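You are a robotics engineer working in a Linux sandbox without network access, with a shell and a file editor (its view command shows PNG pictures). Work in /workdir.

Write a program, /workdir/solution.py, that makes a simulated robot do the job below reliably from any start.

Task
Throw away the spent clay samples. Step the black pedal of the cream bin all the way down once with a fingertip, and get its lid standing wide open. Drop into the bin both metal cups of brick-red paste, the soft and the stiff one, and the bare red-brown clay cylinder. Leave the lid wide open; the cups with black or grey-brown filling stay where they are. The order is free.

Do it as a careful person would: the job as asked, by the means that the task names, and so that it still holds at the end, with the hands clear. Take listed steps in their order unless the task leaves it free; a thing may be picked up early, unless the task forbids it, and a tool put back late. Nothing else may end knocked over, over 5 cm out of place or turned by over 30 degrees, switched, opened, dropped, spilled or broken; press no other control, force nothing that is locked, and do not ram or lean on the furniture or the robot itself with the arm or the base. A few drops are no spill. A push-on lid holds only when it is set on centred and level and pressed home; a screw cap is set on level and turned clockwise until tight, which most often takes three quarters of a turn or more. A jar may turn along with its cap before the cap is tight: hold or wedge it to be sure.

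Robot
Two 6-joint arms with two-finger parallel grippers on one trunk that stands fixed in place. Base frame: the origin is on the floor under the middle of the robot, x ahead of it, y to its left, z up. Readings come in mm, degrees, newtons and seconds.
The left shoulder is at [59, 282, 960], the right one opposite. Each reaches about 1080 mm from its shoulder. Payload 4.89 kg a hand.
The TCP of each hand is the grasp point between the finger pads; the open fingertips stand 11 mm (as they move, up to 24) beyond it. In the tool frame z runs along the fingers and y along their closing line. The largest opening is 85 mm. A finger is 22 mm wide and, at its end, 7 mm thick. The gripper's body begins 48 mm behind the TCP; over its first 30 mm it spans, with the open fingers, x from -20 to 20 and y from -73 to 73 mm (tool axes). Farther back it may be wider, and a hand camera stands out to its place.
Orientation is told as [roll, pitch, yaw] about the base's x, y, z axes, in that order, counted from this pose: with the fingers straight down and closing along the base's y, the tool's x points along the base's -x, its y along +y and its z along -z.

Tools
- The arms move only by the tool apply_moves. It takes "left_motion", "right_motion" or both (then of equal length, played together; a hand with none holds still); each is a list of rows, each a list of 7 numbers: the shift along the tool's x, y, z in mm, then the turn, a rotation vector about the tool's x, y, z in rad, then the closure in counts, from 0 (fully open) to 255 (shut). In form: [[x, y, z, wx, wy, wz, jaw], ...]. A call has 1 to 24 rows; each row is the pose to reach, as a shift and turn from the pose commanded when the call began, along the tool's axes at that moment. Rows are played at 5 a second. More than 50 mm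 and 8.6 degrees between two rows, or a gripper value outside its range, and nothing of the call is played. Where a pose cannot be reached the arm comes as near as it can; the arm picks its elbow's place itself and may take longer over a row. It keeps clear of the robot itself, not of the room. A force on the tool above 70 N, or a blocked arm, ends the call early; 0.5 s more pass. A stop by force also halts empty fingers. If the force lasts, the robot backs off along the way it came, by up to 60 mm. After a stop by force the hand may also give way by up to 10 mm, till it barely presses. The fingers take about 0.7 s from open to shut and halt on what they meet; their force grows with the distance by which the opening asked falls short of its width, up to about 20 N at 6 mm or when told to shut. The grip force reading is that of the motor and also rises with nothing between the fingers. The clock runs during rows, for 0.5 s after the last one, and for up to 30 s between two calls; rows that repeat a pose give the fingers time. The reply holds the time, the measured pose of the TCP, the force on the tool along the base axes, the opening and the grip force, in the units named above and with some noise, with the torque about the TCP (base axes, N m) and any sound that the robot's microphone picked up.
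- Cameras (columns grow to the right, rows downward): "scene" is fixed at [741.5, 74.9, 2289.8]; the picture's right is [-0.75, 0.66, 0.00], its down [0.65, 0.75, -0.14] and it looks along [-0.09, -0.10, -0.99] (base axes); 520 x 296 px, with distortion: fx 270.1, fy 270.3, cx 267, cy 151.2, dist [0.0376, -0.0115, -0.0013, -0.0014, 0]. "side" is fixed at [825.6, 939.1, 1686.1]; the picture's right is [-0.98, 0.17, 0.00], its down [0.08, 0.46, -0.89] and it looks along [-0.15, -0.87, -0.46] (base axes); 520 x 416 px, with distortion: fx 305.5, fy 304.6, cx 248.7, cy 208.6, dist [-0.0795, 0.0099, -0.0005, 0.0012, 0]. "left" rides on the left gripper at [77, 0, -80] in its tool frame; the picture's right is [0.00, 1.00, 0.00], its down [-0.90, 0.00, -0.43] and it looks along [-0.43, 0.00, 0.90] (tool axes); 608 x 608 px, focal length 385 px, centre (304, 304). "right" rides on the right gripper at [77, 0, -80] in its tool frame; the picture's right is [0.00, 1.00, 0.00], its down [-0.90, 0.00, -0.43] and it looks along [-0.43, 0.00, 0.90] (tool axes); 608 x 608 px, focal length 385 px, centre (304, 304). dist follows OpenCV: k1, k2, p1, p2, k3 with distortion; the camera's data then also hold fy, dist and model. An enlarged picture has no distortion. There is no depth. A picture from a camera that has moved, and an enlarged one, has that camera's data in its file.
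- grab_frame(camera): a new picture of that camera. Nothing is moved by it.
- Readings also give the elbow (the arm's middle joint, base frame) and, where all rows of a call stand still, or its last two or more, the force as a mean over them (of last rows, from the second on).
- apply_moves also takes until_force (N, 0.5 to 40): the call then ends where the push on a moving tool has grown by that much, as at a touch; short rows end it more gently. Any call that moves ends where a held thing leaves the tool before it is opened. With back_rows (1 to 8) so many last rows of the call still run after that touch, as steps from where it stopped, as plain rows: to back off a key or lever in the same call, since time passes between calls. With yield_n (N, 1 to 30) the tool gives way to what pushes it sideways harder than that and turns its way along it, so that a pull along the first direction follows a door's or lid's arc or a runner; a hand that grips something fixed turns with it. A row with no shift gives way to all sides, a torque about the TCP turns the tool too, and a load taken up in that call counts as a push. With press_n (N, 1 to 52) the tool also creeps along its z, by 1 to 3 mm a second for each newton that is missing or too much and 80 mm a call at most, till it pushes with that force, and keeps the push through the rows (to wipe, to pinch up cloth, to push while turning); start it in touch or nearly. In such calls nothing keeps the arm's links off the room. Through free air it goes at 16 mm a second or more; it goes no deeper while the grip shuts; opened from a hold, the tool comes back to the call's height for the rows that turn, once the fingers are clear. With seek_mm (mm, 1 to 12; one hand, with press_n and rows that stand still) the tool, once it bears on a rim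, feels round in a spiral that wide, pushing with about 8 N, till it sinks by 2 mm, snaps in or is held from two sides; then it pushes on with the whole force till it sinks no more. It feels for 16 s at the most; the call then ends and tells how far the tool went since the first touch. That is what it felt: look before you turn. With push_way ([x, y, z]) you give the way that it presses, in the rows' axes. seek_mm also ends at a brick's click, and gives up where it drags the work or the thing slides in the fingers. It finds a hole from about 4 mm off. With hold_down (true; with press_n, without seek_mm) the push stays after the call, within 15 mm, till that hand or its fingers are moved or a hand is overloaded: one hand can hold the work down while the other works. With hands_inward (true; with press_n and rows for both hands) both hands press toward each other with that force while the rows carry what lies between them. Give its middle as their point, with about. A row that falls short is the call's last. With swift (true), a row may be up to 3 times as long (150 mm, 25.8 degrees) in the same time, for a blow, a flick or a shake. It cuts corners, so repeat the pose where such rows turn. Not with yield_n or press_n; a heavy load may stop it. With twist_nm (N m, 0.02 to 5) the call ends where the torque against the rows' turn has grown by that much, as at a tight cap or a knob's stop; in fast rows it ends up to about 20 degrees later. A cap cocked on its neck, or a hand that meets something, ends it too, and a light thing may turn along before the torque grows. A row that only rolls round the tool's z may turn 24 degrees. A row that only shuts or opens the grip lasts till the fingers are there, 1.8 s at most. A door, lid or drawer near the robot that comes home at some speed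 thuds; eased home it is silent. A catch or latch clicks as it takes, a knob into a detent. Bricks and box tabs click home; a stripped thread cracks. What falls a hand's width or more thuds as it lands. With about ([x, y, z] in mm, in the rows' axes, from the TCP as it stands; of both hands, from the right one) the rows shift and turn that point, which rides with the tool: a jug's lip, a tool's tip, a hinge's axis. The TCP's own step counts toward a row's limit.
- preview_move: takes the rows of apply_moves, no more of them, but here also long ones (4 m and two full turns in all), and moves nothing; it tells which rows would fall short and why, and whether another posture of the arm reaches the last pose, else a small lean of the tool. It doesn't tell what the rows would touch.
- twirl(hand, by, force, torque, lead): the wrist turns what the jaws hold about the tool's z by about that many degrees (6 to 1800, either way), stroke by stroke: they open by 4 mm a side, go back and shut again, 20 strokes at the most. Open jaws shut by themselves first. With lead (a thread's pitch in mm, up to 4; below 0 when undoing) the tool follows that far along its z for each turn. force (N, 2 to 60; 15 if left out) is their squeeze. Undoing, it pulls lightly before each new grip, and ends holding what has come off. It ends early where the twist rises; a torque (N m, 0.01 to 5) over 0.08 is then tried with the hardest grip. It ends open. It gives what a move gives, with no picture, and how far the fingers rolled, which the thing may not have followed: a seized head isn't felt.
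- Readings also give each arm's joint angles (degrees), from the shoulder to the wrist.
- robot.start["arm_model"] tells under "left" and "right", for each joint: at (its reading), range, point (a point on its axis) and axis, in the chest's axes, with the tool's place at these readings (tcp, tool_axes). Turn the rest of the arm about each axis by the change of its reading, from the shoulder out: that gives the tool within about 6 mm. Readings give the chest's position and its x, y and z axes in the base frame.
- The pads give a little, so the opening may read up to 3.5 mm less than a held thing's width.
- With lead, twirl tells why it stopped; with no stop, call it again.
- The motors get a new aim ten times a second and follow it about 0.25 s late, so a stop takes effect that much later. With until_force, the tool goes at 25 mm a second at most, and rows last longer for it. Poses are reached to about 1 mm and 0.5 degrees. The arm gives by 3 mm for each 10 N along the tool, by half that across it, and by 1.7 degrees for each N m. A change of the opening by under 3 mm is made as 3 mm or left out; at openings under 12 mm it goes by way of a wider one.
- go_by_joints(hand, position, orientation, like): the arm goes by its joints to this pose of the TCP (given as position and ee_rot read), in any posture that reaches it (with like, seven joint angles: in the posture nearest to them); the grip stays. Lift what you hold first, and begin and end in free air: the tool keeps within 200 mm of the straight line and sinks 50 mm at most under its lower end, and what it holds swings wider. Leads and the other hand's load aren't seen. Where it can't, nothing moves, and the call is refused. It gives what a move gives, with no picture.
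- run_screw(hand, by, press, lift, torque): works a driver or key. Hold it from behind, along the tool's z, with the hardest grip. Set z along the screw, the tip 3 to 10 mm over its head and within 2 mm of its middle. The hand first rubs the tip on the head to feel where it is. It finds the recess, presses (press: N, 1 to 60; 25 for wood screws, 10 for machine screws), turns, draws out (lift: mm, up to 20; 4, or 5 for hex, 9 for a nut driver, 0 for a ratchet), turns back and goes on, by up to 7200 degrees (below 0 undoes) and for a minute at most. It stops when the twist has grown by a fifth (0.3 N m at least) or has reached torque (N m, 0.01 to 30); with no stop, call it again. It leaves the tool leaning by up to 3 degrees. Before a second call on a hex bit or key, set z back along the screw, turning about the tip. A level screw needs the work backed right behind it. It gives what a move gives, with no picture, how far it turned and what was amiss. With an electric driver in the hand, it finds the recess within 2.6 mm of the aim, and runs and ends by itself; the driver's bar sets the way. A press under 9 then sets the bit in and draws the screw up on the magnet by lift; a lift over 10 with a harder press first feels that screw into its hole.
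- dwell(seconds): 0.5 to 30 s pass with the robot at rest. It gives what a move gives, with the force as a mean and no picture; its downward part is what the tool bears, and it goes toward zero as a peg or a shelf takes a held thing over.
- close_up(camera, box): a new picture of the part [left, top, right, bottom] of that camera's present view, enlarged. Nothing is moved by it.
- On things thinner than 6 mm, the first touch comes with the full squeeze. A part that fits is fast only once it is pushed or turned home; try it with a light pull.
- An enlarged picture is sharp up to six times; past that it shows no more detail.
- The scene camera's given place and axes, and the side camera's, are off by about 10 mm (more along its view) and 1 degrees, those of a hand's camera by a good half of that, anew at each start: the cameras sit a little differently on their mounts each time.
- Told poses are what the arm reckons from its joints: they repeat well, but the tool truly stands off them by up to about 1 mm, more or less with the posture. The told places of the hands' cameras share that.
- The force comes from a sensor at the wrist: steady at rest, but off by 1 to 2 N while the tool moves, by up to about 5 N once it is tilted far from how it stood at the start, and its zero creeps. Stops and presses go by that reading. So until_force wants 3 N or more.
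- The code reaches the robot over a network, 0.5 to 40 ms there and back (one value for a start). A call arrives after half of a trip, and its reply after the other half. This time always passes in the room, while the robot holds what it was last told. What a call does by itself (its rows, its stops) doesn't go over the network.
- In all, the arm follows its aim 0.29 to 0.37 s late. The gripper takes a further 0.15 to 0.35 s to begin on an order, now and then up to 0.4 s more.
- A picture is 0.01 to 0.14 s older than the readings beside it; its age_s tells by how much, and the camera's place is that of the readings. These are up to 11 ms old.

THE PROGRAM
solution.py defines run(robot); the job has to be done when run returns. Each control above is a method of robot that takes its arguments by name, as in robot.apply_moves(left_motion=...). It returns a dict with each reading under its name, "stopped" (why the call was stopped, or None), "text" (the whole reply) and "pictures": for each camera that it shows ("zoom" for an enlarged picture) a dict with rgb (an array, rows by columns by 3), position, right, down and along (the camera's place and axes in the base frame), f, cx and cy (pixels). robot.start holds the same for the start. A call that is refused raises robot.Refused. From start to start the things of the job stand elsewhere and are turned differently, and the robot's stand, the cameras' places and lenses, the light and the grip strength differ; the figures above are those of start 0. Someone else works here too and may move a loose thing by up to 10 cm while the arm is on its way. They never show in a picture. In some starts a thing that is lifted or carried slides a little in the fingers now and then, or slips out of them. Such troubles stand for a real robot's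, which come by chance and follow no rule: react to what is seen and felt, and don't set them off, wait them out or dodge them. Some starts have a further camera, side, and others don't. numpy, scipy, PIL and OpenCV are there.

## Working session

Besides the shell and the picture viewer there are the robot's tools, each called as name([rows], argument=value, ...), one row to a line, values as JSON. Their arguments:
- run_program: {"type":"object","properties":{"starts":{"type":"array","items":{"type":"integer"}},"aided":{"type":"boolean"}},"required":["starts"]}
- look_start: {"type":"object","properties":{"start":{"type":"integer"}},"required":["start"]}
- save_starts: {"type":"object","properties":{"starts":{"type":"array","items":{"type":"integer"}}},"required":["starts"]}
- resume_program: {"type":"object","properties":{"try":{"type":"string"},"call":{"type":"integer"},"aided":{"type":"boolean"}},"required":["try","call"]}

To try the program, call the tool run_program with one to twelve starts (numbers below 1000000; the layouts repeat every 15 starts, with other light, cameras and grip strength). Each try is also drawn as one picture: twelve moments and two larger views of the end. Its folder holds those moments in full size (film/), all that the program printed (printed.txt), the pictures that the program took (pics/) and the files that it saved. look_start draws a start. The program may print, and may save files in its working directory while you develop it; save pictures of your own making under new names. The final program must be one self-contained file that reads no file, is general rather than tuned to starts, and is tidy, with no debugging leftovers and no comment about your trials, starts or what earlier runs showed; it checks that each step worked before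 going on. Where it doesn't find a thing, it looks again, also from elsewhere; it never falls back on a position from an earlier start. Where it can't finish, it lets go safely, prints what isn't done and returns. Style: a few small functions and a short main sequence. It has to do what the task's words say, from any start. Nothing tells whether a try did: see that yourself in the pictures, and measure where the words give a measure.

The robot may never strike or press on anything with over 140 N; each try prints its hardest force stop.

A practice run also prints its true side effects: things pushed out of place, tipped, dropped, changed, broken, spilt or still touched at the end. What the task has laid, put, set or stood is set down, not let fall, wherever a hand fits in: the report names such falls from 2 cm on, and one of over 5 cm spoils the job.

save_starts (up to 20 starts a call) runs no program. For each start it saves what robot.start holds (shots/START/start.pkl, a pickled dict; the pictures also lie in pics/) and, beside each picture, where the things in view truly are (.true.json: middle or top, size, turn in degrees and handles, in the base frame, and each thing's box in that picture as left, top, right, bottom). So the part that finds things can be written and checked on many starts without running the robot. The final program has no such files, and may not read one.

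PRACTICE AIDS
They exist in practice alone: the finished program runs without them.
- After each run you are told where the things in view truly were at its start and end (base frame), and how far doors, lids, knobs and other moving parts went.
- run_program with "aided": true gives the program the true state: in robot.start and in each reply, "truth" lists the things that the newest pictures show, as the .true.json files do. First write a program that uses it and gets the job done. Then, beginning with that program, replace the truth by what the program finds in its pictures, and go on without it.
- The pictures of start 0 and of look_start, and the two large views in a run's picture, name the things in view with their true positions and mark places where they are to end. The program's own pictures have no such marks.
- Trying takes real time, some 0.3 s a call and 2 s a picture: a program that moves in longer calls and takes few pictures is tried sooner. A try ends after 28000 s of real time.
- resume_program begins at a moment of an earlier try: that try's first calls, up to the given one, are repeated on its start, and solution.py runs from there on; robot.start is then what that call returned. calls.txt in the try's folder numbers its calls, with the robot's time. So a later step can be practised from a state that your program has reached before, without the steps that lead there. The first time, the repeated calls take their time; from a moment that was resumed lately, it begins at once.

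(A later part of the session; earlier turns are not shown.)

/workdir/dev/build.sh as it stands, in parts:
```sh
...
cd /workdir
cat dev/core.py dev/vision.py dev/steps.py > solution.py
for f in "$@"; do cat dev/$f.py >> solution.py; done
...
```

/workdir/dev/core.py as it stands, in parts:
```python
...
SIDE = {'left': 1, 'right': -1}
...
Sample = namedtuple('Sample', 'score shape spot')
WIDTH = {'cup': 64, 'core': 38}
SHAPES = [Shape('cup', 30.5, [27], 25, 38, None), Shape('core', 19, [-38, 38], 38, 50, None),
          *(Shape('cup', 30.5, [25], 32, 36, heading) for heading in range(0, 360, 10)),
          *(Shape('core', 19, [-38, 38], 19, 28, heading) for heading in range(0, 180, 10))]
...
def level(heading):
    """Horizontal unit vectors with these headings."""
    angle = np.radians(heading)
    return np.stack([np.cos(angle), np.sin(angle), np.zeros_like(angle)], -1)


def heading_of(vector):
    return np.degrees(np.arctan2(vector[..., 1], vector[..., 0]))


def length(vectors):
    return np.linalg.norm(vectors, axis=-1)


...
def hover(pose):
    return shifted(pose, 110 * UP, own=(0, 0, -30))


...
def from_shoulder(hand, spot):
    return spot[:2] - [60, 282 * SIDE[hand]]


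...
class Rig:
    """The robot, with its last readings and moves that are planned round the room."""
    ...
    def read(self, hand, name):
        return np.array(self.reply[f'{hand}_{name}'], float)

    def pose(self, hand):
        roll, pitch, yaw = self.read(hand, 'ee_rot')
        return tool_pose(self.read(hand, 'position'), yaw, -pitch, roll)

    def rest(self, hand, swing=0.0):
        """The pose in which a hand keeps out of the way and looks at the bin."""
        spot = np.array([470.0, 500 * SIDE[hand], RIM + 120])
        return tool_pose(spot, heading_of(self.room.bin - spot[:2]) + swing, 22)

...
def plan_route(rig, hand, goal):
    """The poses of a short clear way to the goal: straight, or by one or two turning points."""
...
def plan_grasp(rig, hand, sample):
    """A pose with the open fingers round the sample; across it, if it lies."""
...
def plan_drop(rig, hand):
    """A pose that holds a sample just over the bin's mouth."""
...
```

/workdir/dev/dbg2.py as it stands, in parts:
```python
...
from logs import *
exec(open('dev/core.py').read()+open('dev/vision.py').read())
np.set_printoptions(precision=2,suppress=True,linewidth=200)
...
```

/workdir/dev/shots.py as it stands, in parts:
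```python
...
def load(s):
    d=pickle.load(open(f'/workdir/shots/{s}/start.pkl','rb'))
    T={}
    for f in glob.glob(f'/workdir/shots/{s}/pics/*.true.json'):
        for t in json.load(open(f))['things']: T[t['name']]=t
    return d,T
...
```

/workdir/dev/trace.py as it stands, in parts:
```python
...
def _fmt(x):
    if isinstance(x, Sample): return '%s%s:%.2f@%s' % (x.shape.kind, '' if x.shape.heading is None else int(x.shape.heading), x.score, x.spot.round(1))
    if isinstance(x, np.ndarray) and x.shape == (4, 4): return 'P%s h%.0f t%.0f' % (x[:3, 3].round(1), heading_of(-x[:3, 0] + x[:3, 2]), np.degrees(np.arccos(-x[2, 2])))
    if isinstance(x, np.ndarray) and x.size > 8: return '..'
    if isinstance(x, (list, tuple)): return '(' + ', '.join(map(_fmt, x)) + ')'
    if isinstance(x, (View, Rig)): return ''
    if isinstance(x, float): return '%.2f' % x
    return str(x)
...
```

run_program(starts=[204,210,212,213,219,18])

```text
start 204: the program ran to its end; ended at 251 s after 114 calls; force stops 0; side effects: none; picture: runs/015_start204/film.png
truly, at the start (base frame, mm): pedal middle [744.0, -304.0, 909.0], turned to -0.0 degrees (shut 0.0, open 6.0); pedal bin lid middle [740.0, -155.0, 1233.0], turned to -0.0 degrees (shut 0.0, open 94.0); stiff paste cup middle [654.0, 35.0, 895.0], turned 124.0 degrees; pedal bin middle [740.0, -154.0, 1042.0], turned 2.0 degrees; stiff clay core middle [623.0, 127.0, 908.0], turned 141.0 degrees; soft paste cup middle [926.0, 86.0, 899.0], turned 176.0 degrees
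truly, at the end (base frame, mm): pedal middle [744.0, -304.0, 909.0], turned to -0.0 degrees (shut 0.0, open 6.0); pedal bin lid middle [736.0, -6.0, 1344.0], turned to 94.0 degrees (shut 0.0, open 94.0); stiff paste cup middle [754.0, -110.0, 919.0], turned -152.0 degrees; pedal bin middle [740.0, -154.0, 1042.0], turned 2.0 degrees; stiff clay core middle [729.0, -241.0, 913.0], turned 79.0 degrees; soft paste cup middle [780.0, -180.0, 926.0], turned 70.0 degrees
truly, parts that move: pedal turns from 0 (shut) to 6 (open) degrees: -0 at the start, -0 to 6.5 on the way, -0 at the end; pedal bin lid turns from 0 (shut) to 94 (open) degrees: -0 at the start, -0 to 94 on the way, 94 at the end; sealant penetrometer power switch turns from -7 (shut) to 7 (open) degrees: 7 at the start, 7 to 7 on the way, 7 at the end; sealant penetrometer zero button slides from 0 (shut) to 4 (open) mm: -0 at the start, -0 to -0 on the way, -0 at the end; sealant penetrometer cone slides from 0 (shut) to 35 (open) mm: 0 at the start, 0 to 0 on the way, 0 at the end; sealant penetrometer start button slides from 0 (shut) to 4 (open) mm: -0 at the start, -0 to -0 on the way, -0 at the end; bath cabinet left drawer slides from 0 (shut) to 360 (open) mm: 0 at the start, 0 to 0 on the way, 0 at the end; bath cabinet right drawer slides from 0 (shut) to 360 (open) mm: 0 at the start, 0 to 0 on the way, 0 at the end
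The samples are in the bin and its lid stands wide open.

start 210: the program ran to its end; ended at 303 s after 138 calls; force stops 0; side effects: none; picture: runs/015_start210/film.png
truly, at the start (base frame, mm): pedal middle [580.0, -250.0, 909.0], turned to -0.0 degrees (shut 0.0, open 6.0); pedal bin lid middle [729.0, -250.0, 1233.0], turned to -0.0 degrees (shut 0.0, open 94.0); stiff paste cup middle [715.0, -37.0, 895.0], turned 158.0 degrees; pedal bin middle [730.0, -250.0, 1042.0], turned -90.0 degrees; stiff clay core middle [686.0, 435.0, 908.0], turned 116.0 degrees; soft paste cup middle [897.0, 109.0, 899.0], turned -72.0 degrees
truly, at the end (base frame, mm): pedal middle [580.0, -249.0, 909.0], turned to -0.0 degrees (shut 0.0, open 6.0); pedal bin lid middle [878.0, -250.0, 1344.0], turned to 94.0 degrees (shut 0.0, open 94.0); stiff paste cup middle [673.0, -188.0, 919.0], turned -89.0 degrees; pedal bin middle [730.0, -249.0, 1042.0], turned -90.0 degrees; stiff clay core middle [759.0, -312.0, 913.0], turned 46.0 degrees; soft paste cup middle [744.0, -168.0, 919.0], turned 159.0 degrees
truly, parts that move: pedal turns from 0 (shut) to 6 (open) degrees: -0 at the start, -0 to 6.5 on the way, -0 at the end; pedal bin lid turns from 0 (shut) to 94 (open) degrees: -0 at the start, -0 to 94 on the way, 94 at the end; sealant penetrometer start button slides from 0 (shut) to 4 (open) mm: -0 at the start, -0 to -0 on the way, -0 at the end; bath cabinet left drawer slides from 0 (shut) to 360 (open) mm: 0 at the start, 0 to 0 on the way, 0 at the end; sealant penetrometer head slides from 0 (shut) to 88 (open) mm: 0 at the start, 0 to 0 on the way, 0 at the end; sealant penetrometer cone slides from 0 (shut) to 35 (open) mm: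 0 at the start, 0 to 0 on the way, 0 at the end; sealant penetrometer clamp knob turns from 0 (shut) to 90 (open) degrees: 0 at the start, 0 to 0 on the way, 0 at the end; soil penetrometer power switch turns from -7 (shut) to 7 (open) degrees: 7 at the start, 7 to 7 on the way, 7 at the end
Trouble: stopped in row 8 (left hand): the held thing left the tool; the commanded pose is now the measured one
Trouble: stopped in row 8 (left hand): the held thing left the tool; the commanded pose is now the measured one
The samples are in the bin and its lid stands wide open.

start 212: the program ran to its end; ended at 247 s after 111 calls; force stops 0; side effects: none; picture: runs/015_start212/film.png
truly, at the start (base frame, mm): pedal middle [875.0, -177.0, 909.0], turned to -0.0 degrees (shut 0.0, open 6.0); pedal bin lid middle [840.0, -32.0, 1233.0], turned to -0.0 degrees (shut 0.0, open 94.0); stiff paste cup middle [778.0, 270.0, 895.0], turned -48.0 degrees; pedal bin middle [840.0, -31.0, 1042.0], turned 13.0 degrees; stiff clay core middle [829.0, 513.0, 908.0], turned 46.0 degrees; soft paste cup middle [1047.0, 240.0, 899.0], turned 165.0 degrees
truly, at the end (base frame, mm): pedal middle [875.0, -177.0, 909.0], turned to -0.0 degrees (shut 0.0, open 6.0); pedal bin lid middle [805.0, 113.0, 1344.0], turned to 94.0 degrees (shut 0.0, open 94.0); stiff paste cup middle [857.0, -70.0, 919.0], turned -56.0 degrees; pedal bin middle [840.0, -31.0, 1042.0], turned 13.0 degrees; stiff clay core middle [823.0, -32.0, 932.0], turned 11.0 degrees; soft paste cup middle [779.0, -59.0, 926.0], turned 104.0 degrees
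truly, parts that move: pedal turns from 0 (shut) to 6 (open) degrees: -0 at the start, -0 to 6.5 on the way, -0 at the end; pedal bin lid turns from 0 (shut) to 94 (open) degrees: -0 at the start, -0 to 94 on the way, 94 at the end; sealant penetrometer power switch turns from -7 (shut) to 7 (open) degrees: 7 at the start, 7 to 7 on the way, 7 at the end; sealant penetrometer zero button slides from 0 (shut) to 4 (open) mm: -0 at the start, -0 to -0 on the way, -0 at the end; sealant penetrometer start button slides from 0 (shut) to 4 (open) mm: -0 at the start, -0 to -0 on the way, -0 at the end; sealant penetrometer cone slides from 0 (shut) to 35 (open) mm: 0 at the start, 0 to 0 on the way, 0 at the end; bath cabinet left drawer slides from 0 (shut) to 360 (open) mm: 0 at the start, 0 to 0 on the way, 0 at the end; bath cabinet right drawer slides from 0 (shut) to 360 (open) mm: 0 at the start, 0 to 0 on the way, 0 at the end
The samples are in the bin and its lid stands wide open.

start 213: the program ran to its end; ended at 232 s after 96 calls; force stops 0; side effects: none; picture: runs/015_start213/film.png
truly, at the start (base frame, mm): pedal middle [546.0, 201.0, 909.0], turned to -0.0 degrees (shut 0.0, open 6.0); pedal bin lid middle [643.0, 314.0, 1233.0], turned to -0.0 degrees (shut 0.0, open 94.0); stiff paste cup middle [269.0, 695.0, 895.0], turned -64.0 degrees; pedal bin middle [644.0, 315.0, 1042.0], turned -41.0 degrees; stiff clay core middle [398.0, 735.0, 908.0], turned -74.0 degrees; soft paste cup middle [543.0, 765.0, 899.0], turned 78.0 degrees
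truly, at the end (base frame, mm): pedal middle [546.0, 201.0, 909.0], turned to -0.0 degrees (shut 0.0, open 6.0); pedal bin lid middle [741.0, 427.0, 1344.0], turned to 94.0 degrees (shut 0.0, open 94.0); stiff paste cup middle [269.0, 695.0, 895.0], turned -64.0 degrees; pedal bin middle [644.0, 315.0, 1042.0], turned -41.0 degrees; stiff clay core middle [666.0, 318.0, 932.0], turned -108.0 degrees; soft paste cup middle [543.0, 765.0, 899.0], turned 78.0 degrees; sealant penetrometer head middle [831.0, 687.0, 1334.0], slid to 0.0 (shut 0.0, open 88.0); sealant penetrometer cone middle [817.0, 668.0, 1181.0], slid to 0.0 (shut 0.0, open 35.0)
truly, parts that move: pedal turns from 0 (shut) to 6 (open) degrees: -0 at the start, -0 to 6.5 on the way, -0 at the end; pedal bin lid turns from 0 (shut) to 94 (open) degrees: -0 at the start, -0 to 94 on the way, 94 at the end; sealant penetrometer head slides from 0 (shut) to 88 (open) mm: 0 at the start, 0 to 0 on the way, 0 at the end; sealant penetrometer cone slides from 0 (shut) to 35 (open) mm: 0 at the start, 0 to 0 on the way, 0 at the end; sealant penetrometer start button slides from 0 (shut) to 4 (open) mm: -0 at the start, -0 to -0 on the way, -0 at the end; sealant penetrometer zero button slides from 0 (shut) to 4 (open) mm: -0 at the start, -0 to -0 on the way, -0 at the end; bath cabinet left drawer slides from 0 (shut) to 360 (open) mm: 0 at the start, 0 to 0 on the way, 0 at the end; bath cabinet right drawer slides from 0 (shut) to 360 (open) mm: 0 at the start, 0 to 0 on the way, 0 at the end
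Trouble: there is no clear way for the left arm
Trouble: there is no clear way for the left arm
Trouble: there is no clear way for the left arm
Trouble: there is no clear way for the left arm
Trouble: there is no clear way for the left arm
Trouble: there is no clear way for the left arm
Trouble: there is no clear way for the left arm
Trouble: there is no clear way for the left arm
Trouble: there is no clear way for the left arm
Trouble: there is no clear way for the left arm
Trouble: there is no clear way for the left arm
Trouble: there is no clear way for the left arm
Trouble: there is no clear way for the left arm
Trouble: there is no clear way for the left arm
Not done: throwing away a cup, throwing away a cup.

start 219: the program ran to its end; ended at 243 s after 112 calls; force stops 0; side effects: none; picture: runs/015_start219/film.png
truly, at the start (base frame, mm): pedal middle [744.0, -304.0, 909.0], turned to -0.0 degrees (shut 0.0, open 6.0); pedal bin lid middle [740.0, -155.0, 1233.0], turned to -0.0 degrees (shut 0.0, open 94.0); stiff paste cup middle [654.0, 35.0, 895.0], turned 124.0 degrees; pedal bin middle [740.0, -154.0, 1042.0], turned 2.0 degrees; stiff clay core middle [623.0, 127.0, 908.0], turned 141.0 degrees; soft paste cup middle [926.0, 86.0, 899.0], turned 176.0 degrees
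truly, at the end (base frame, mm): pedal middle [747.0, -305.0, 909.0], turned to -0.0 degrees (shut 0.0, open 6.0); pedal bin lid middle [738.0, -7.0, 1344.0], turned to 94.0 degrees (shut 0.0, open 94.0); stiff paste cup middle [792.0, -173.0, 926.0], turned 107.0 degrees; pedal bin middle [742.0, -155.0, 1042.0], turned 2.0 degrees; stiff clay core middle [731.0, -71.0, 913.0], turned -86.0 degrees; soft paste cup middle [734.0, -234.0, 919.0], turned -64.0 degrees
truly, parts that move: pedal turns from 0 (shut) to 6 (open) degrees: -0 at the start, -0 to 6.5 on the way, -0 at the end; pedal bin lid turns from 0 (shut) to 94 (open) degrees: -0 at the start, -0 to 94 on the way, 94 at the end; sealant penetrometer power switch turns from -7 (shut) to 7 (open) degrees: 7 at the start, 7 to 7 on the way, 7 at the end; sealant penetrometer zero button slides from 0 (shut) to 4 (open) mm: -0 at the start, -0 to -0 on the way, -0 at the end; sealant penetrometer cone slides from 0 (shut) to 35 (open) mm: 0 at the start, 0 to 0 on the way, 0 at the end; sealant penetrometer start button slides from 0 (shut) to 4 (open) mm: -0 at the start, -0 to -0 on the way, -0 at the end; bath cabinet left drawer slides from 0 (shut) to 360 (open) mm: 0 at the start, 0 to 0 on the way, 0 at the end; bath cabinet right drawer slides from 0 (shut) to 360 (open) mm: 0 at the start, 0 to 0 on the way, 0 at the end
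The samples are in the bin and its lid stands wide open.

start 18: the program ran to its end; ended at 224 s after 105 calls; force stops 0; side effects: none; picture: runs/015_start18/film.png
truly, at the start (base frame, mm): pedal middle [546.0, 201.0, 909.0], turned to -0.0 degrees (shut 0.0, open 6.0); pedal bin lid middle [643.0, 314.0, 1233.0], turned to -0.0 degrees (shut 0.0, open 94.0); stiff paste cup middle [269.0, 695.0, 895.0], turned -64.0 degrees; pedal bin middle [644.0, 315.0, 1042.0], turned -41.0 degrees; stiff clay core middle [398.0, 735.0, 908.0], turned -74.0 degrees; soft paste cup middle [543.0, 765.0, 899.0], turned 78.0 degrees
truly, at the end (base frame, mm): pedal middle [547.0, 201.0, 909.0], turned to -0.0 degrees (shut 0.0, open 6.0); pedal bin lid middle [741.0, 427.0, 1344.0], turned to 94.0 degrees (shut 0.0, open 94.0); stiff paste cup middle [672.0, 329.0, 919.0], turned -156.0 degrees; pedal bin middle [645.0, 315.0, 1042.0], turned -41.0 degrees; stiff clay core middle [663.0, 239.0, 913.0], turned 73.0 degrees; soft paste cup middle [729.0, 298.0, 925.0], turned 75.0 degrees; sealant penetrometer head middle [831.0, 687.0, 1334.0], slid to 0.0 (shut 0.0, open 88.0); sealant penetrometer cone middle [817.0, 668.0, 1181.0], slid to 0.0 (shut 0.0, open 35.0)
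truly, parts that move: pedal turns from 0 (shut) to 6 (open) degrees: -0 at the start, -0 to 6.5 on the way, -0 at the end; pedal bin lid turns from 0 (shut) to 94 (open) degrees: -0 at the start, -0 to 94 on the way, 94 at the end; sealant penetrometer head slides from 0 (shut) to 88 (open) mm: 0 at the start, 0 to 0 on the way, 0 at the end; sealant penetrometer cone slides from 0 (shut) to 35 (open) mm: 0 at the start, 0 to 0 on the way, 0 at the end; sealant penetrometer start button slides from 0 (shut) to 4 (open) mm: -0 at the start, -0 to -0 on the way, -0 at the end; sealant penetrometer power switch turns from -7 (shut) to 7 (open) degrees: 7 at the start, 7 to 7 on the way, 7 at the end; sealant penetrometer zero button slides from 0 (shut) to 4 (open) mm: -0 at the start, -0 to -0 on the way, -0 at the end; bath cabinet left drawer slides from 0 (shut) to 360 (open) mm: 0 at the start, 0 to 0 on the way, 0 at the end
The samples are in the bin and its lid stands wide open.
```

```bash
cd /workdir; grep -n "" runs/015_start213/trace.txt | sed -n '40,150p' | cut -c1-330
```

```text
40:fit_pedal (, [645.57 315.84]) -> (0.77, -131.32)  [0.0s]
41:nudge (, right, [ -0.  -0. -36.], 12) -> None t=75.7 [538.0, 193.4, 922.2] F[0.5, -1.3, 13.1] w0.0 [] [0.0s]
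42:nudge (, right, [-0.  -0.  -2.5], 6) -> None t=77.1 [538.0, 193.4, 918.8] F[0.4, -1.1, 11.5] w0.0 ['heard: click'] [0.0s]
43:nudge (, right, [-0.  -0.  -2.5], 6) -> None t=78.4 [538.2, 193.4, 915.8] F[0.5, -0.9, 10.5] w0.0 [] [0.0s]
44:nudge (, right, [-0.  -0.  -2.5], 6) -> None t=79.7 [538.2, 193.9, 913.0] F[1.0, -0.6, 9.2] w0.0 [] [0.0s]
45:nudge (, right, [-0.  -0.  -2.5], 6) -> None t=81.0 [538.5, 193.9, 910.3] F[0.8, -0.6, 9.4] w0.0 [] [0.0s]
46:nudge (, right, [-0.  -0.  -2.5], 6) -> None t=82.3 [538.5, 193.8, 910.3] F[-0.1, -1.6, 14.1] w0.0 [] [0.0s]
47:grip (, left, 255) -> 0.0 t=84.8 [470.0, 499.8, 1337.4] F[-1.0, 1.0, 0.4] w0.0 [] [0.0s]
48:plan_route (, left, P[ 603.4  328.5 1403.2] h49 t80) -> (P[ 542.8  372.5 1375.6] h-27 t33, P[ 603.4  328.5 1403.2] h49 t80)  [0.3s]
49:nudge (, left, [67.37 76.63 -0.  ], 25) -> None t=97.5 [671.1, 405.4, 1403.8] F[-1.9, -1.1, 1.0] w0.0 [] [0.0s]
50:nudge (, left, [28.28 32.17 -0.  ], 9) -> stopped in row 16 (left hand): the force on the tool changed by as much as was asked; the commanded pose now lies on the row's line, as far along as the tool got t=101.2 [687.1, 423.3, 1403.8] F[-2.4, -1.4, 1.1] w0.0 [] [0.0s]
51:plan_route (, left, P[ 470.  500. 1337.] h-46 t22) -> (P[ 541.6  383.9 1390.8] h-20 t37, P[ 470.  500. 1337.] h-46 t22)  [0.3s]
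52:grip (, left, 0) -> 84.6 t=113.1 [470.1, 500.9, 1337.6] F[-0.7, 1.5, 0.5] w84.6 [] [0.0s]
53:nudge (, right, [ 0.  0. 80.], 25) -> None t=117.0 [538.3, 193.7, 989.9] F[1.4, -0.5, 2.0] w0.0 [] [0.0s]
54:plan_route (, right, P[ 470. -500. 1337.] h78 t22) -> (P[ 470. -500. 1337.] h78 t22)  [0.0s]
55:grip (, right, 0) -> 85.0 t=127.8 [468.6, -500.1, 1337.1] F[1.0, -0.6, 1.1] w85.0 [] [0.0s]
56:view (, right) ->   [0.0s]
57:fit_wall (, [645.57 315.84]) -> (0.75, [643.5  312.49])  [0.1s]
58:mouth_is_dark (, [645.57 315.84]) -> True  [0.0s]
59:plan_drop (, left) -> (20.00, P[ 645.6  315.8 1283. ] h3 t35)  [0.0s]
60:plan_drop (, right) -> (19.00, P[ 645.6  315.8 1283. ] h46 t45)  [0.0s]
61:view (, scene) ->   [0.0s]
62:see_samples () -> (cup:0.68@[517.8 757.8 895. ], core:0.53@[373.5 726.9 908. ], cup:0.49@[243.5 689.3 895. ])  [0.3s]
63:plan_grasp (, left, cup:0.68@[517.8 757.8 895. ]) -> (20.00, P[517.8 757.8 908. ] h46 t20)  [0.0s]
64:plan_grasp (, left, core:0.53@[373.5 726.9 908. ]) -> (20.00, P[373.5 726.9 920. ] h55 t20)  [0.0s]
65:plan_grasp (, left, cup:0.49@[243.5 689.3 895. ]) -> (17.00, P[243.5 689.3 908. ] h156 t20)  [0.0s]
66:plan_grasp (, right, cup:0.68@[517.8 757.8 895. ]) -> (-221.14, P[517.8 757.8 908. ] h66 t50)  [0.0s]
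67:plan_grasp (, right, core:0.53@[373.5 726.9 908. ]) -> (-146.15, P[373.5 726.9 920. ] h73 t50)  [0.0s]
68:plan_grasp (, right, cup:0.49@[243.5 689.3 895. ]) -> (-81.52, P[243.5 689.3 908. ] h89 t50)  [0.0s]
69:choose_sample (, 3, ()) -> (left, core:0.53@[373.5 726.9 908. ])  [0.7s]
70:plan_grasp (, left, core:0.53@[373.5 726.9 908. ]) -> (20.00, P[373.5 726.9 920. ] h55 t20)  [0.0s]
71:plan_route (, left, P[ 367.6  718.5 1058.2] h55 t20) -> (P[ 367.6  718.5 1058.2] h55 t20)  [0.0s]
72:view (, left) ->   [0.0s]
73:see_samples () -> (cup:0.88@[546.4 767.5 895. ], core:0.82@[398.2 735.1 908. ])  [0.6s]
74:plan_grasp (, left, core:0.82@[398.2 735.1 908. ]) -> (20.00, P[398.2 735.1 920. ] h53 t20)  [0.1s]
75:plan_route (, left, P[ 392.   726.9 1058.2] h53 t20) -> (P[ 392.   726.9 1058.2] h53 t20)  [0.0s]
76:view (, left) ->   [0.0s]
77:see_samples () -> (core:0.87@[397.6 735.8 908. ])  [0.3s]
78:nudge (, left, [  0.47   0.47 -43.8 ], 25) -> None t=142.9 [397.7, 735.9, 920.4] F[-0.5, -0.5, 0.1] w84.6 [] [0.0s]
79:grip (, left, 255) -> 37.4 t=145.2 [397.7, 735.8, 920.4] F[-0.5, -0.7, 0.2] w37.4 [] [0.0s]
80:take (, left, core, P[397.6 735.8 920. ] h53 t20) -> None  [0.0s]
81:plan_drop (, left) -> (20.00, P[ 645.6  315.8 1283. ] h3 t35)  [0.1s]
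82:plan_route (, left, P[ 645.6  315.8 1283. ] h3 t35) -> (P[ 598.3  428.  1294.9] h19 t30, P[ 645.6  315.8 1283. ] h3 t35)  [0.6s]
83:view (, right) ->   [0.0s]
84:fit_wall (, [645.57 315.84]) -> (0.74, [643.3  312.16])  [0.1s]
85:view (, left) ->   [0.0s]
86:mouth_is_dark (, [645.57 315.84]) -> True  [0.0s]
87:grip (, left, 0) -> 85.0 t=157.4 [646.2, 315.6, 1283.1] F[-2.3, 1.2, 0.2] w85.0 ['heard: thud'] [0.0s]
88:grip (, right, 0) -> 85.0 t=157.4 [468.7, -500.2, 1337.1] F[0.8, -0.6, 1.1] w85.0 ['heard: thud'] [0.0s]
89:plan_route (, left, P[ 470.  500. 1337.] h-46 t22) -> (P[ 470.  500. 1337.] h-46 t22)  [0.0s]
90:grip (, left, 0) -> 85.0 t=160.9 [470.4, 500.6, 1337.3] F[-1.0, 1.3, 0.4] w85.0 [] [0.0s]
91:view (, right) ->   [0.0s]
92:fit_wall (, [645.57 315.84]) -> (0.75, [643.15 311.88])  [0.1s]
93:mouth_is_dark (, [645.57 315.84]) -> True  [0.0s]
94:plan_drop (, left) -> (20.00, P[ 645.6  315.8 1283. ] h3 t35)  [0.0s]
95:plan_drop (, right) -> (19.00, P[ 645.6  315.8 1283. ] h46 t45)  [0.0s]
96:view (, scene) ->   [0.0s]
97:see_samples () -> (cup:0.67@[517.9 757.5 895. ], cup:0.54@[648.5 296.1 895. ], cup:0.52@[243.6 689.6 895. ])  [0.4s]
98:plan_grasp (, left, cup:0.67@[517.9 757.5 895. ]) -> (20.00, P[517.9 757.5 908. ] h46 t20)  [0.1s]
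99:plan_grasp (, left, cup:0.52@[243.6 689.6 895. ]) -> (17.00, P[243.6 689.6 908. ] h156 t20)  [0.0s]
100:plan_grasp (, right, cup:0.67@[517.9 757.5 895. ]) -> (-220.86, P[517.9 757.5 908. ] h66 t50)  [0.0s]
101:plan_grasp (, right, cup:0.52@[243.6 689.6 895. ]) -> (-81.82, P[243.6 689.6 908. ] h89 t50)  [0.0s]
102:choose_sample (, 2, ()) -> (left, cup:0.52@[243.6 689.6 895. ])  [0.7s]
103:plan_grasp (, left, cup:0.52@[243.6 689.6 895. ]) -> (17.00, P[243.6 689.6 908. ] h156 t20)  [0.0s]
104:plan_route (, left, P[ 253.   685.4 1046.2] h156 t20) RAISED Trouble('there is no clear way for the left arm')
105:grip (, left, 0) -> 85.0 t=160.9 [470.4, 500.6, 1337.3] F[-1.0, 1.3, 0.4] w85.0 [] [0.0s]
106:grip (, right, 0) -> 85.0 t=160.9 [468.7, -500.1, 1337.1] F[0.8, -0.8, 1.0] w85.0 [] [0.0s]
107:view (, right) ->   [0.0s]
108:fit_wall (, [645.57 315.84]) -> (0.75, [643.37 312.1 ])  [0.1s]
109:mouth_is_dark (, [645.57 315.84]) -> True  [0.0s]
110:plan_drop (, left) -> (20.00, P[ 645.6  315.8 1283. ] h3 t35)  [0.1s]
111:plan_drop (, right) -> (19.00, P[ 645.6  315.8 1283. ] h46 t45)  [0.0s]
112:view (, scene) ->   [0.0s]
113:see_samples () -> (cup:0.67@[517.7 757.9 895. ], cup:0.55@[649.2 295.7 895. ], cup:0.50@[243.7 689.4 895. ])  [0.4s]
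114:plan_grasp (, left, cup:0.67@[517.7 757.9 895. ]) -> (20.00, P[517.7 757.9 908. ] h46 t20)  [0.1s]
115:plan_grasp (, left, cup:0.50@[243.7 689.4 895. ]) -> (17.00, P[243.7 689.4 908. ] h156 t20)  [0.0s]
116:plan_grasp (, right, cup:0.67@[517.7 757.9 895. ]) -> (-221.15, P[517.7 757.9 908. ] h66 t50)  [0.0s]
117:plan_grasp (, right, cup:0.50@[243.7 689.4 895. ]) -> (-81.67, P[243.7 689.4 908. ] h89 t50)  [0.0s]
118:choose_sample (, 2, ()) -> (left, cup:0.50@[243.7 689.4 895. ])  [0.7s]
119:plan_grasp (, left, cup:0.50@[243.7 689.4 895. ]) -> (17.00, P[243.7 689.4 908. ] h156 t20)  [0.0s]
120:plan_route (, left, P[ 253.1  685.2 1046.2] h156 t20) RAISED Trouble('there is no clear way for the left arm')
121:grip (, left, 0) -> 85.0 t=160.9 [470.4, 500.6, 1337.3] F[-1.0, 1.3, 0.4] w85.0 [] [0.0s]
122:grip (, right, 0) -> 85.0 t=160.9 [468.7, -500.1, 1337.1] F[0.8, -0.8, 1.0] w85.0 [] [0.0s]
123:view (, right) ->   [0.0s]
124:fit_wall (, [645.57 315.84]) -> (0.75, [643.39 311.96])  [0.1s]
125:mouth_is_dark (, [645.57 315.84]) -> True  [0.0s]
126:plan_drop (, left) -> (20.00, P[ 645.6  315.8 1283. ] h3 t35)  [0.0s]
127:plan_drop (, right) -> (19.00, P[ 645.6  315.8 1283. ] h46 t45)  [0.0s]
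128:view (, scene) ->   [0.0s]
129:see_samples () -> (cup:0.67@[517.7 757.8 895. ], cup:0.51@[648.9 294.9 895. ], cup:0.51@[243.9 688.9 895. ])  [0.4s]
130:plan_grasp (, left, cup:0.67@[517.7 757.8 895. ]) -> (20.00, P[517.7 757.8 908. ] h46 t20)  [0.0s]
131:plan_grasp (, left, cup:0.51@[243.9 688.9 895. ]) -> (17.00, P[243.9 688.9 908. ] h156 t20)  [0.0s]
132:plan_grasp (, right, cup:0.67@[517.7 757.8 895. ]) -> (-221.10, P[517.7 757.8 908. ] h66 t50)  [0.1s]
133:plan_grasp (, right, cup:0.51@[243.9 688.9 895. ]) -> (-81.12, P[243.9 688.9 908. ] h89 t50)  [0.0s]
134:choose_sample (, 2, ()) -> (left, cup:0.51@[243.9 688.9 895. ])  [0.7s]
135:plan_grasp (, left, cup:0.51@[243.9 688.9 895. ]) -> (17.00, P[243.9 688.9 908. ] h156 t20)  [0.0s]
136:plan_route (, left, P[ 253.3  684.6 1046.2] h156 t20) RAISED Trouble('there is no clear way for the left arm')
137:grip (, left, 0) -> 85.0 t=160.9 [470.4, 500.6, 1337.3] F[-1.0, 1.3, 0.4] w85.0 [] [0.0s]
138:grip (, right, 0) -> 85.0 t=160.9 [468.7, -500.1, 1337.1] F[0.8, -0.8, 1.0] w85.0 [] [0.0s]
139:view (, right) ->   [0.0s]
140:fit_wall (, [645.57 315.84]) -> (0.74, [643.24 312.14])  [0.1s]
141:mouth_is_dark (, [645.57 315.84]) -> True  [0.0s]
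142:plan_drop (, left) -> (20.00, P[ 645.6  315.8 1283. ] h3 t35)  [0.0s]
143:plan_drop (, right) -> (19.00, P[ 645.6  315.8 1283. ] h46 t45)  [0.0s]
144:view (, scene) ->   [0.0s]
145:see_samples () -> (cup:0.67@[517.7 757.9 895. ], cup:0.55@[648.8 294.8 895. ], cup:0.51@[245.3 689.9 895. ])  [0.4s]
146:plan_grasp (, left, cup:0.67@[517.7 757.9 895. ]) -> (20.00, P[517.7 757.9 908. ] h46 t20)  [0.0s]
147:plan_grasp (, left, cup:0.51@[245.3 689.9 895. ]) -> (17.00, P[245.3 689.9 908. ] h156 t20)  [0.0s]
148:plan_grasp (, right, cup:0.67@[517.7 757.9 895. ]) -> (-221.15, P[517.7 757.9 908. ] h66 t50)  [0.0s]
149:plan_grasp (, right, cup:0.51@[245.3 689.9 895. ]) -> (-82.39, P[245.3 689.9 908. ] h89 t50)  [0.0s]
150:choose_sample (, 2, ()) -> (left, cup:0.51@[245.3 689.9 895. ])  [0.6s]
```

View /workdir/runs/015_start213/film.png

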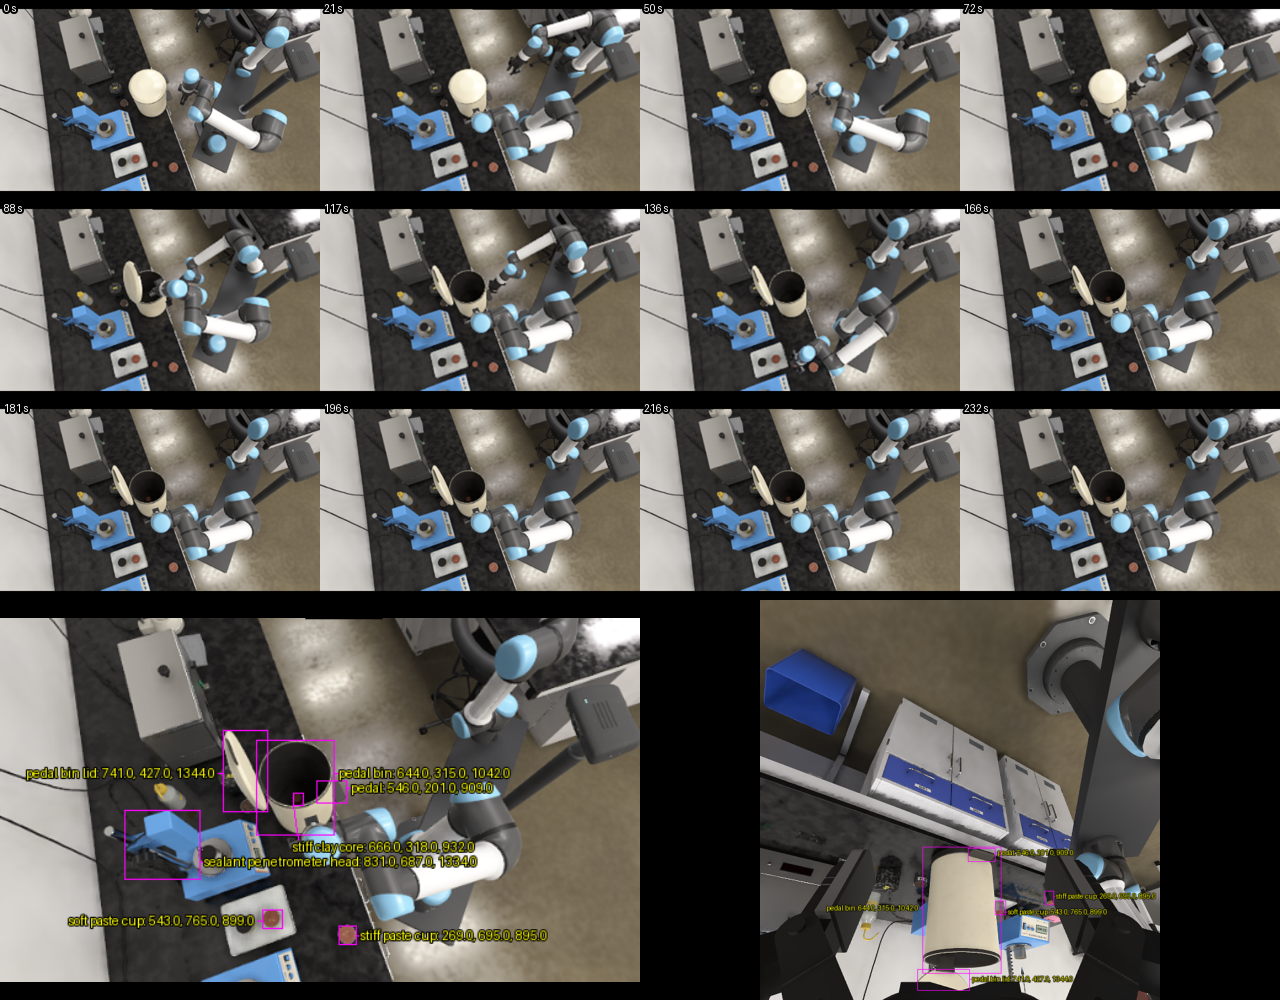

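```bash
cd /workdir; cat dev/route_test.py dev/shots.py dev/stats.py; ls shots | head -100 | tr '\n' ' '; python dev/stats.py 'runs/015_*'; nproc
```

```text
import sys,time; sys.path.insert(0,'dev')
from shots import *
from core import *
np.set_printoptions(precision=1,suppress=True,linewidth=200)
def eul(p): return Rotation.from_matrix(p[:3,:3]*[-1,1,-1]).as_euler('xyz',degrees=True)
class R: pass
def put(rig,h,p,w=None):
    rig.reply[h+'_position']=p[:3,3]; rig.reply[h+'_ee_rot']=eul(p)
    if w is not None: rig.reply[h+'_width']=w
def go(rig,h,p,tag):
    t=time.time(); a=rig.pose(h)
    try: rt=rig.route(h,p)
    except GiveUp as e: print('   FAIL',tag,e); put(rig,h,p); return
    pts=np.array([a[:3,3]]+[q[:3,3] for q in rt]); L=length(np.diff(pts,axis=0)).sum()
    if len(rt)>1: print('  ',tag,len(rt),'len',round(L),'direct',round(length(pts[0]-pts[-1])),'t',round(time.time()-t,1),np.round(pts[1:-1]).tolist())
    put(rig,h,p)
for s in range(15):
    d,T=load(s); r=R(); r.start=dict(d); rig=Rig(r); room=rig.room
    room.bin=np.array(T['pedal bin']['centre'][:2]); room.facing=T['pedal bin']['yaw']-90
    print(s)
    for h in SIDE: go(rig,h,rest_pose(h),'rest')
    sc,h,p=plan_opening(rig); o=other_hand(h)
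    put(rig,h,rig.pose(h),0); go(rig,h,shifted(p,130*UP+40*level(room.facing)),'pedal'); put(rig,h,shifted(p,-30*UP))
    room.lid=68
    sc,a,b=plan_push(rig,o,rig.pose(h)); put(rig,o,rig.pose(o),0); go(rig,o,a,'push'); room.lid=94; go(rig,o,rest_pose(o),'push back')
    put(rig,h,shifted(p,130*UP+40*level(room.facing))); go(rig,h,rest_pose(h),'pedal back')
    for x in SIDE: put(rig,x,rig.pose(x),85)
    for n in ['stiff clay core','stiff paste cup','soft paste cup']:
        q=plan_grasp(rig,'left',np.array([*T[n]['centre'][:2],908]))[1]
        go(rig,'left',hover(q),'to '+n); rig.laden['left']=True; put(rig,'left',hover(q),64)
        go(rig,'left',plan_drop(rig,'left')[1],'carry '+n); rig.laden['left']=False; put(rig,'left',rig.pose('left'),85)
    go(rig,'left',rest_pose('left'),'end')
import pickle,json,glob,os,numpy as np,cv2
ALL=sorted(int(os.path.basename(p)) for p in glob.glob('/workdir/shots/*'))
def load(s):
    d=pickle.load(open(f'/workdir/shots/{s}/start.pkl','rb'))
    T={}
    for f in glob.glob(f'/workdir/shots/{s}/pics/*.true.json'):
        for t in json.load(open(f))['things']: T[t['name']]=t
    return d,T
def boxes(s,cam):
    return {t['name']:t.get('box') for t in json.load(open(f'/workdir/shots/{s}/pics/000_{cam}.true.json'))['things']}
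def tile(ims,n):
    H=max(i.shape[0] for i in ims); W=max(i.shape[1] for i in ims)
    ims=[np.pad(i,((0,H-i.shape[0]),(0,W-i.shape[1]),(0,0))) for i in ims]
    while len(ims)%n: ims.append(np.zeros_like(ims[0]))
    return np.vstack([np.hstack(ims[i:i+n]) for i in range(0,len(ims),n)])
import re,sys,glob,numpy as np
for d in sorted(glob.glob(sys.argv[1])):
    L=open(d+'/trace.txt').read().split('\n')
    def vals(name): return [float(m.group(1)) for l in L if l.startswith(name) for m in [re.search(r'-> \(?(-?[\d.]+)',l)] if m]
    ped=[re.search(r'\[[-\d.]+, [-\d.]+, ([-\d.]+)\] F\[[-\d.]+, [-\d.]+, ([-\d.]+)',l).groups() for l in L if re.match(r'nudge .*(-2\.5|-36\.)\]',l)]
    push=[('S' if 'stopped' in l else '-') for l in L if re.match(r'nudge .*\], (9|25)\)',l) and re.search(r' -?0\. *\], ',l)]
    took=[re.search(r', (\w+), P.*?(h\S+ t\d+)',l).groups() for l in L if l.startswith('take')]
    last=[]
    for i,l in enumerate(L):
        if l.startswith('take'):
            g=[x for x in L[:i] if x.startswith('plan_grasp')][-1]; last.append(round(float(re.search(r'-> \((-?[\d.]+)',g).group(1))))
    w=[x for x in vals('fit_wall')]
    print(d.split('start')[1],'fing',min(vals('fit_fingers'),default=0),'wall',min(w),'ped',[x for x in vals('fit_pedal') if x>.3],'open',[round(x) for x in vals('plan_step')],'F',ped and (ped[0][1],ped[-1]),''.join(push),[f'{a} {b} {g}' for (a,b),g in zip(took,last)][:6],'drop',round(min([x for x in vals('plan_drop') if x>-15],default=0)))
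0 1 10 102 107 108 11 114 117 12 122 123 129 13 132 137 138 14 144 15 153 16 168 17 18 19 2 20 21 22 23 24 25 26 27 28 29 3 30 31 32 33 34 35 36 37 38 39 4 40 41 42 43 44 45 46 47 48 49 5 50 51 52 53 54 55 56 57 58 59 6 60 61 62 63 64 65 66 67 68 69 7 70 71 72 73 74 75 76 77 78 79 8 9 90 91 92 93 96 99 18 fing 0.89 wall 0.48 ped [0.95, 0.92, 0.91, 0.78] open [20] F ('12.5', ('911.0', '12.9')) -S ['cup h45 t20 20', 'cup h63 t0 18', 'core h53 t20 20'] drop 19
204 fing 0.87 wall 0.51 ped [0.88, 0.95, 0.92] open [7] F ('10.5', ('910.8', '15.7')) -S ['core h-95 t20 17', 'cup h-2 t30 18', 'cup h-13 t20 20'] drop 16
210 fing 0.92 wall 0.51 ped [0.92, 0.92, 0.94, 0.82] open [21] F ('11.4', ('911.2', '11.9')) -S ['core h14 t20 20', 'core h10 t20 20', 'cup h-26 t20 20', 'cup h-46 t20 19', 'cup h-12 t20 20'] drop 18
212 fing 0.87 wall 0.47 ped [0.74, 0.92, 0.75] open [7] F ('10.0', ('910.7', '13.7')) -S ['cup h-1 t20 20', 'core h17 t20 20', 'cup h-2 t35 18'] drop 16
213 fing 0.94 wall 0.55 ped [0.91, 0.89, 0.92, 0.77] open [20] F ('13.1', ('910.3', '14.1')) -S ['core h53 t20 20'] drop 19
219 fing 0.88 wall 0.43 ped [0.92, 0.94, 0.87] open [6] F ('10.8', ('911.2', '12.6')) -S ['core h-26 t20 20', 'cup h-2 t30 18', 'cup h-13 t20 20'] drop 16
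2
```

```bash
cd /workdir; cat > dev/route_test.py <<'EOF'
import sys,time; sys.path.insert(0,'dev')
from shots import *
exec(open('dev/core.py').read()+open('dev/vision.py').read()+open('dev/steps.py').read())
np.set_printoptions(precision=1,suppress=True,linewidth=200)
def eul(p): return Rotation.from_matrix(p[:3,:3]*[-1,1,-1]).as_euler('xyz',degrees=True)
def desc(x): return 'P%s h%.0f t%.0f' % (x[:3, 3].round(0), heading_of(-x[:3, 0] + x[:3, 2]), np.degrees(np.arccos(min(1,-x[2, 2]))))
class R: pass
def put(rig,h,p,w=None):
    rig.reply[h+'_position']=p[:3,3]; rig.reply[h+'_ee_rot']=eul(p)
    if w is not None: rig.reply[h+'_width']=w
N=[0,0]
def go(rig,h,p,tag):
    t=time.time(); a=rig.pose(h); N[0]+=1
    try: rt=plan_route(rig,h,p)
    except Trouble as e: N[1]+=1; print('   FAIL',tag,desc(a),'->',desc(p),flush=True); put(rig,h,p); return
    if time.time()-t>3: print('   slow',tag,round(time.time()-t,1))
    put(rig,h,p)
if __name__=='__main__':
  rng=np.random.default_rng(int(sys.argv[1])); n=int(sys.argv[2])
  for s in map(int,sys.argv[3:]) if sys.argv[3:] else range(15):
    d,T=load(s); r=R(); r.start=dict(d); rig=Rig(r); room=rig.room
    room.bin=np.array(T['pedal bin']['centre'][:2]); room.facing=T['pedal bin']['yaw']-90; room.lid=94
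    print(s,flush=True)
    for k in range(n):
      for nme in ['stiff clay core','stiff paste cup','soft paste cup']:
        for h in SIDE: put(rig,h,rig.rest(h),85)
        spot=np.array([*T[nme]['centre'][:2],900.])+level(rng.uniform(0,360))*rng.uniform(0,110)
        if length(spot[:2]-room.bin)<175: continue
        kind='core' if 'core' in nme else 'cup'
        sh=[x for x in SHAPES if x.kind==kind]; shape=sh[0] if rng.random()<.7 else sh[rng.integers(1,len(sh))]
        room.samples=[Sample(1,SHAPES['core' in m],np.array([*T[m]['centre'][:2],900.])) for m in ['stiff clay core','stiff paste cup','soft paste cup'] if m!=nme]
        room.samples=[o for o in room.samples if length(o.spot-spot)>70]
        sm=Sample(1,shape,spot)
        ch=[(min(plan_grasp(rig,h,sm)[0],plan_drop(rig,h)[0])-length(from_shoulder(h,spot))/40,h) for h in SIDE]
        h=max(ch)[1]; gap,q=plan_grasp(rig,h,sm)
        tag=f'{nme} {shape.heading} {h}'
        if gap<-15: print('   NOGRASP',tag,spot,round(gap)); continue
        go(rig,h,hover(q),'to '+tag)
        sm=sm._replace(spot=spot+np.append(rng.normal(0,20,2),0)); gap,q=plan_grasp(rig,h,sm)
        if gap<-15: print('   NOGRASP2',tag,sm.spot,round(gap)); continue
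        go(rig,h,hover(q),'re '+tag)
        rig.taken_at[h]=q; put(rig,h,hover(q),WIDTH[kind])
        go(rig,h,plan_drop(rig,h)[1],'carry '+tag); del rig.taken_at[h]; put(rig,h,rig.pose(h),85)
        go(rig,h,rig.rest(h),'end')
  print(N)
EOF
export OMP_NUM_THREADS=1; (time python dev/route_test.py 1 6 0 1 2 3 4 5 6 > /tmp/a.txt) 2>/tmp/ta & python dev/route_test.py 1 6 7 8 9 10 11 12 13 14 > /tmp/b.txt; wait; cat /tmp/a.txt /tmp/b.txt /tmp/ta
```

```text
0
1
   NOGRASP stiff paste cup 60 left [844.4  -3.4 900. ] -59
2
   NOGRASP soft paste cup 270 left [1018.7  264.4  900. ] -108
3
   FAIL to stiff paste cup None left P[ 470.  500. 1337.] h-47 t22 -> P[ 227.  662. 1037.] h159 t50
   FAIL to stiff paste cup None left P[ 470.  500. 1337.] h-47 t22 -> P[ 249.  648. 1039.] h156 t45
4
   NOGRASP soft paste cup 250 left [883.8 145.6 900. ] -34
5
   NOGRASP2 soft paste cup None left [1080.9   47.9  900. ] -42
6
   NOGRASP stiff paste cup 50 left [815.6 -33.4 900. ] -54
[473, 2]
7
8
   NOGRASP soft paste cup 240 left [990.4 100.  900. ] -102
   NOGRASP soft paste cup 270 left [1007.9  180.4  900. ] -92
9
   NOGRASP soft paste cup 270 left [1014.4  144.4  900. ] -98
10
11
12
13
14
   NOGRASP2 stiff clay core 150 left [840.6 382.3 900. ] -27
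[557, 0]

real	2m39.837s
user	2m34.554s
sys	0m2.338s
```

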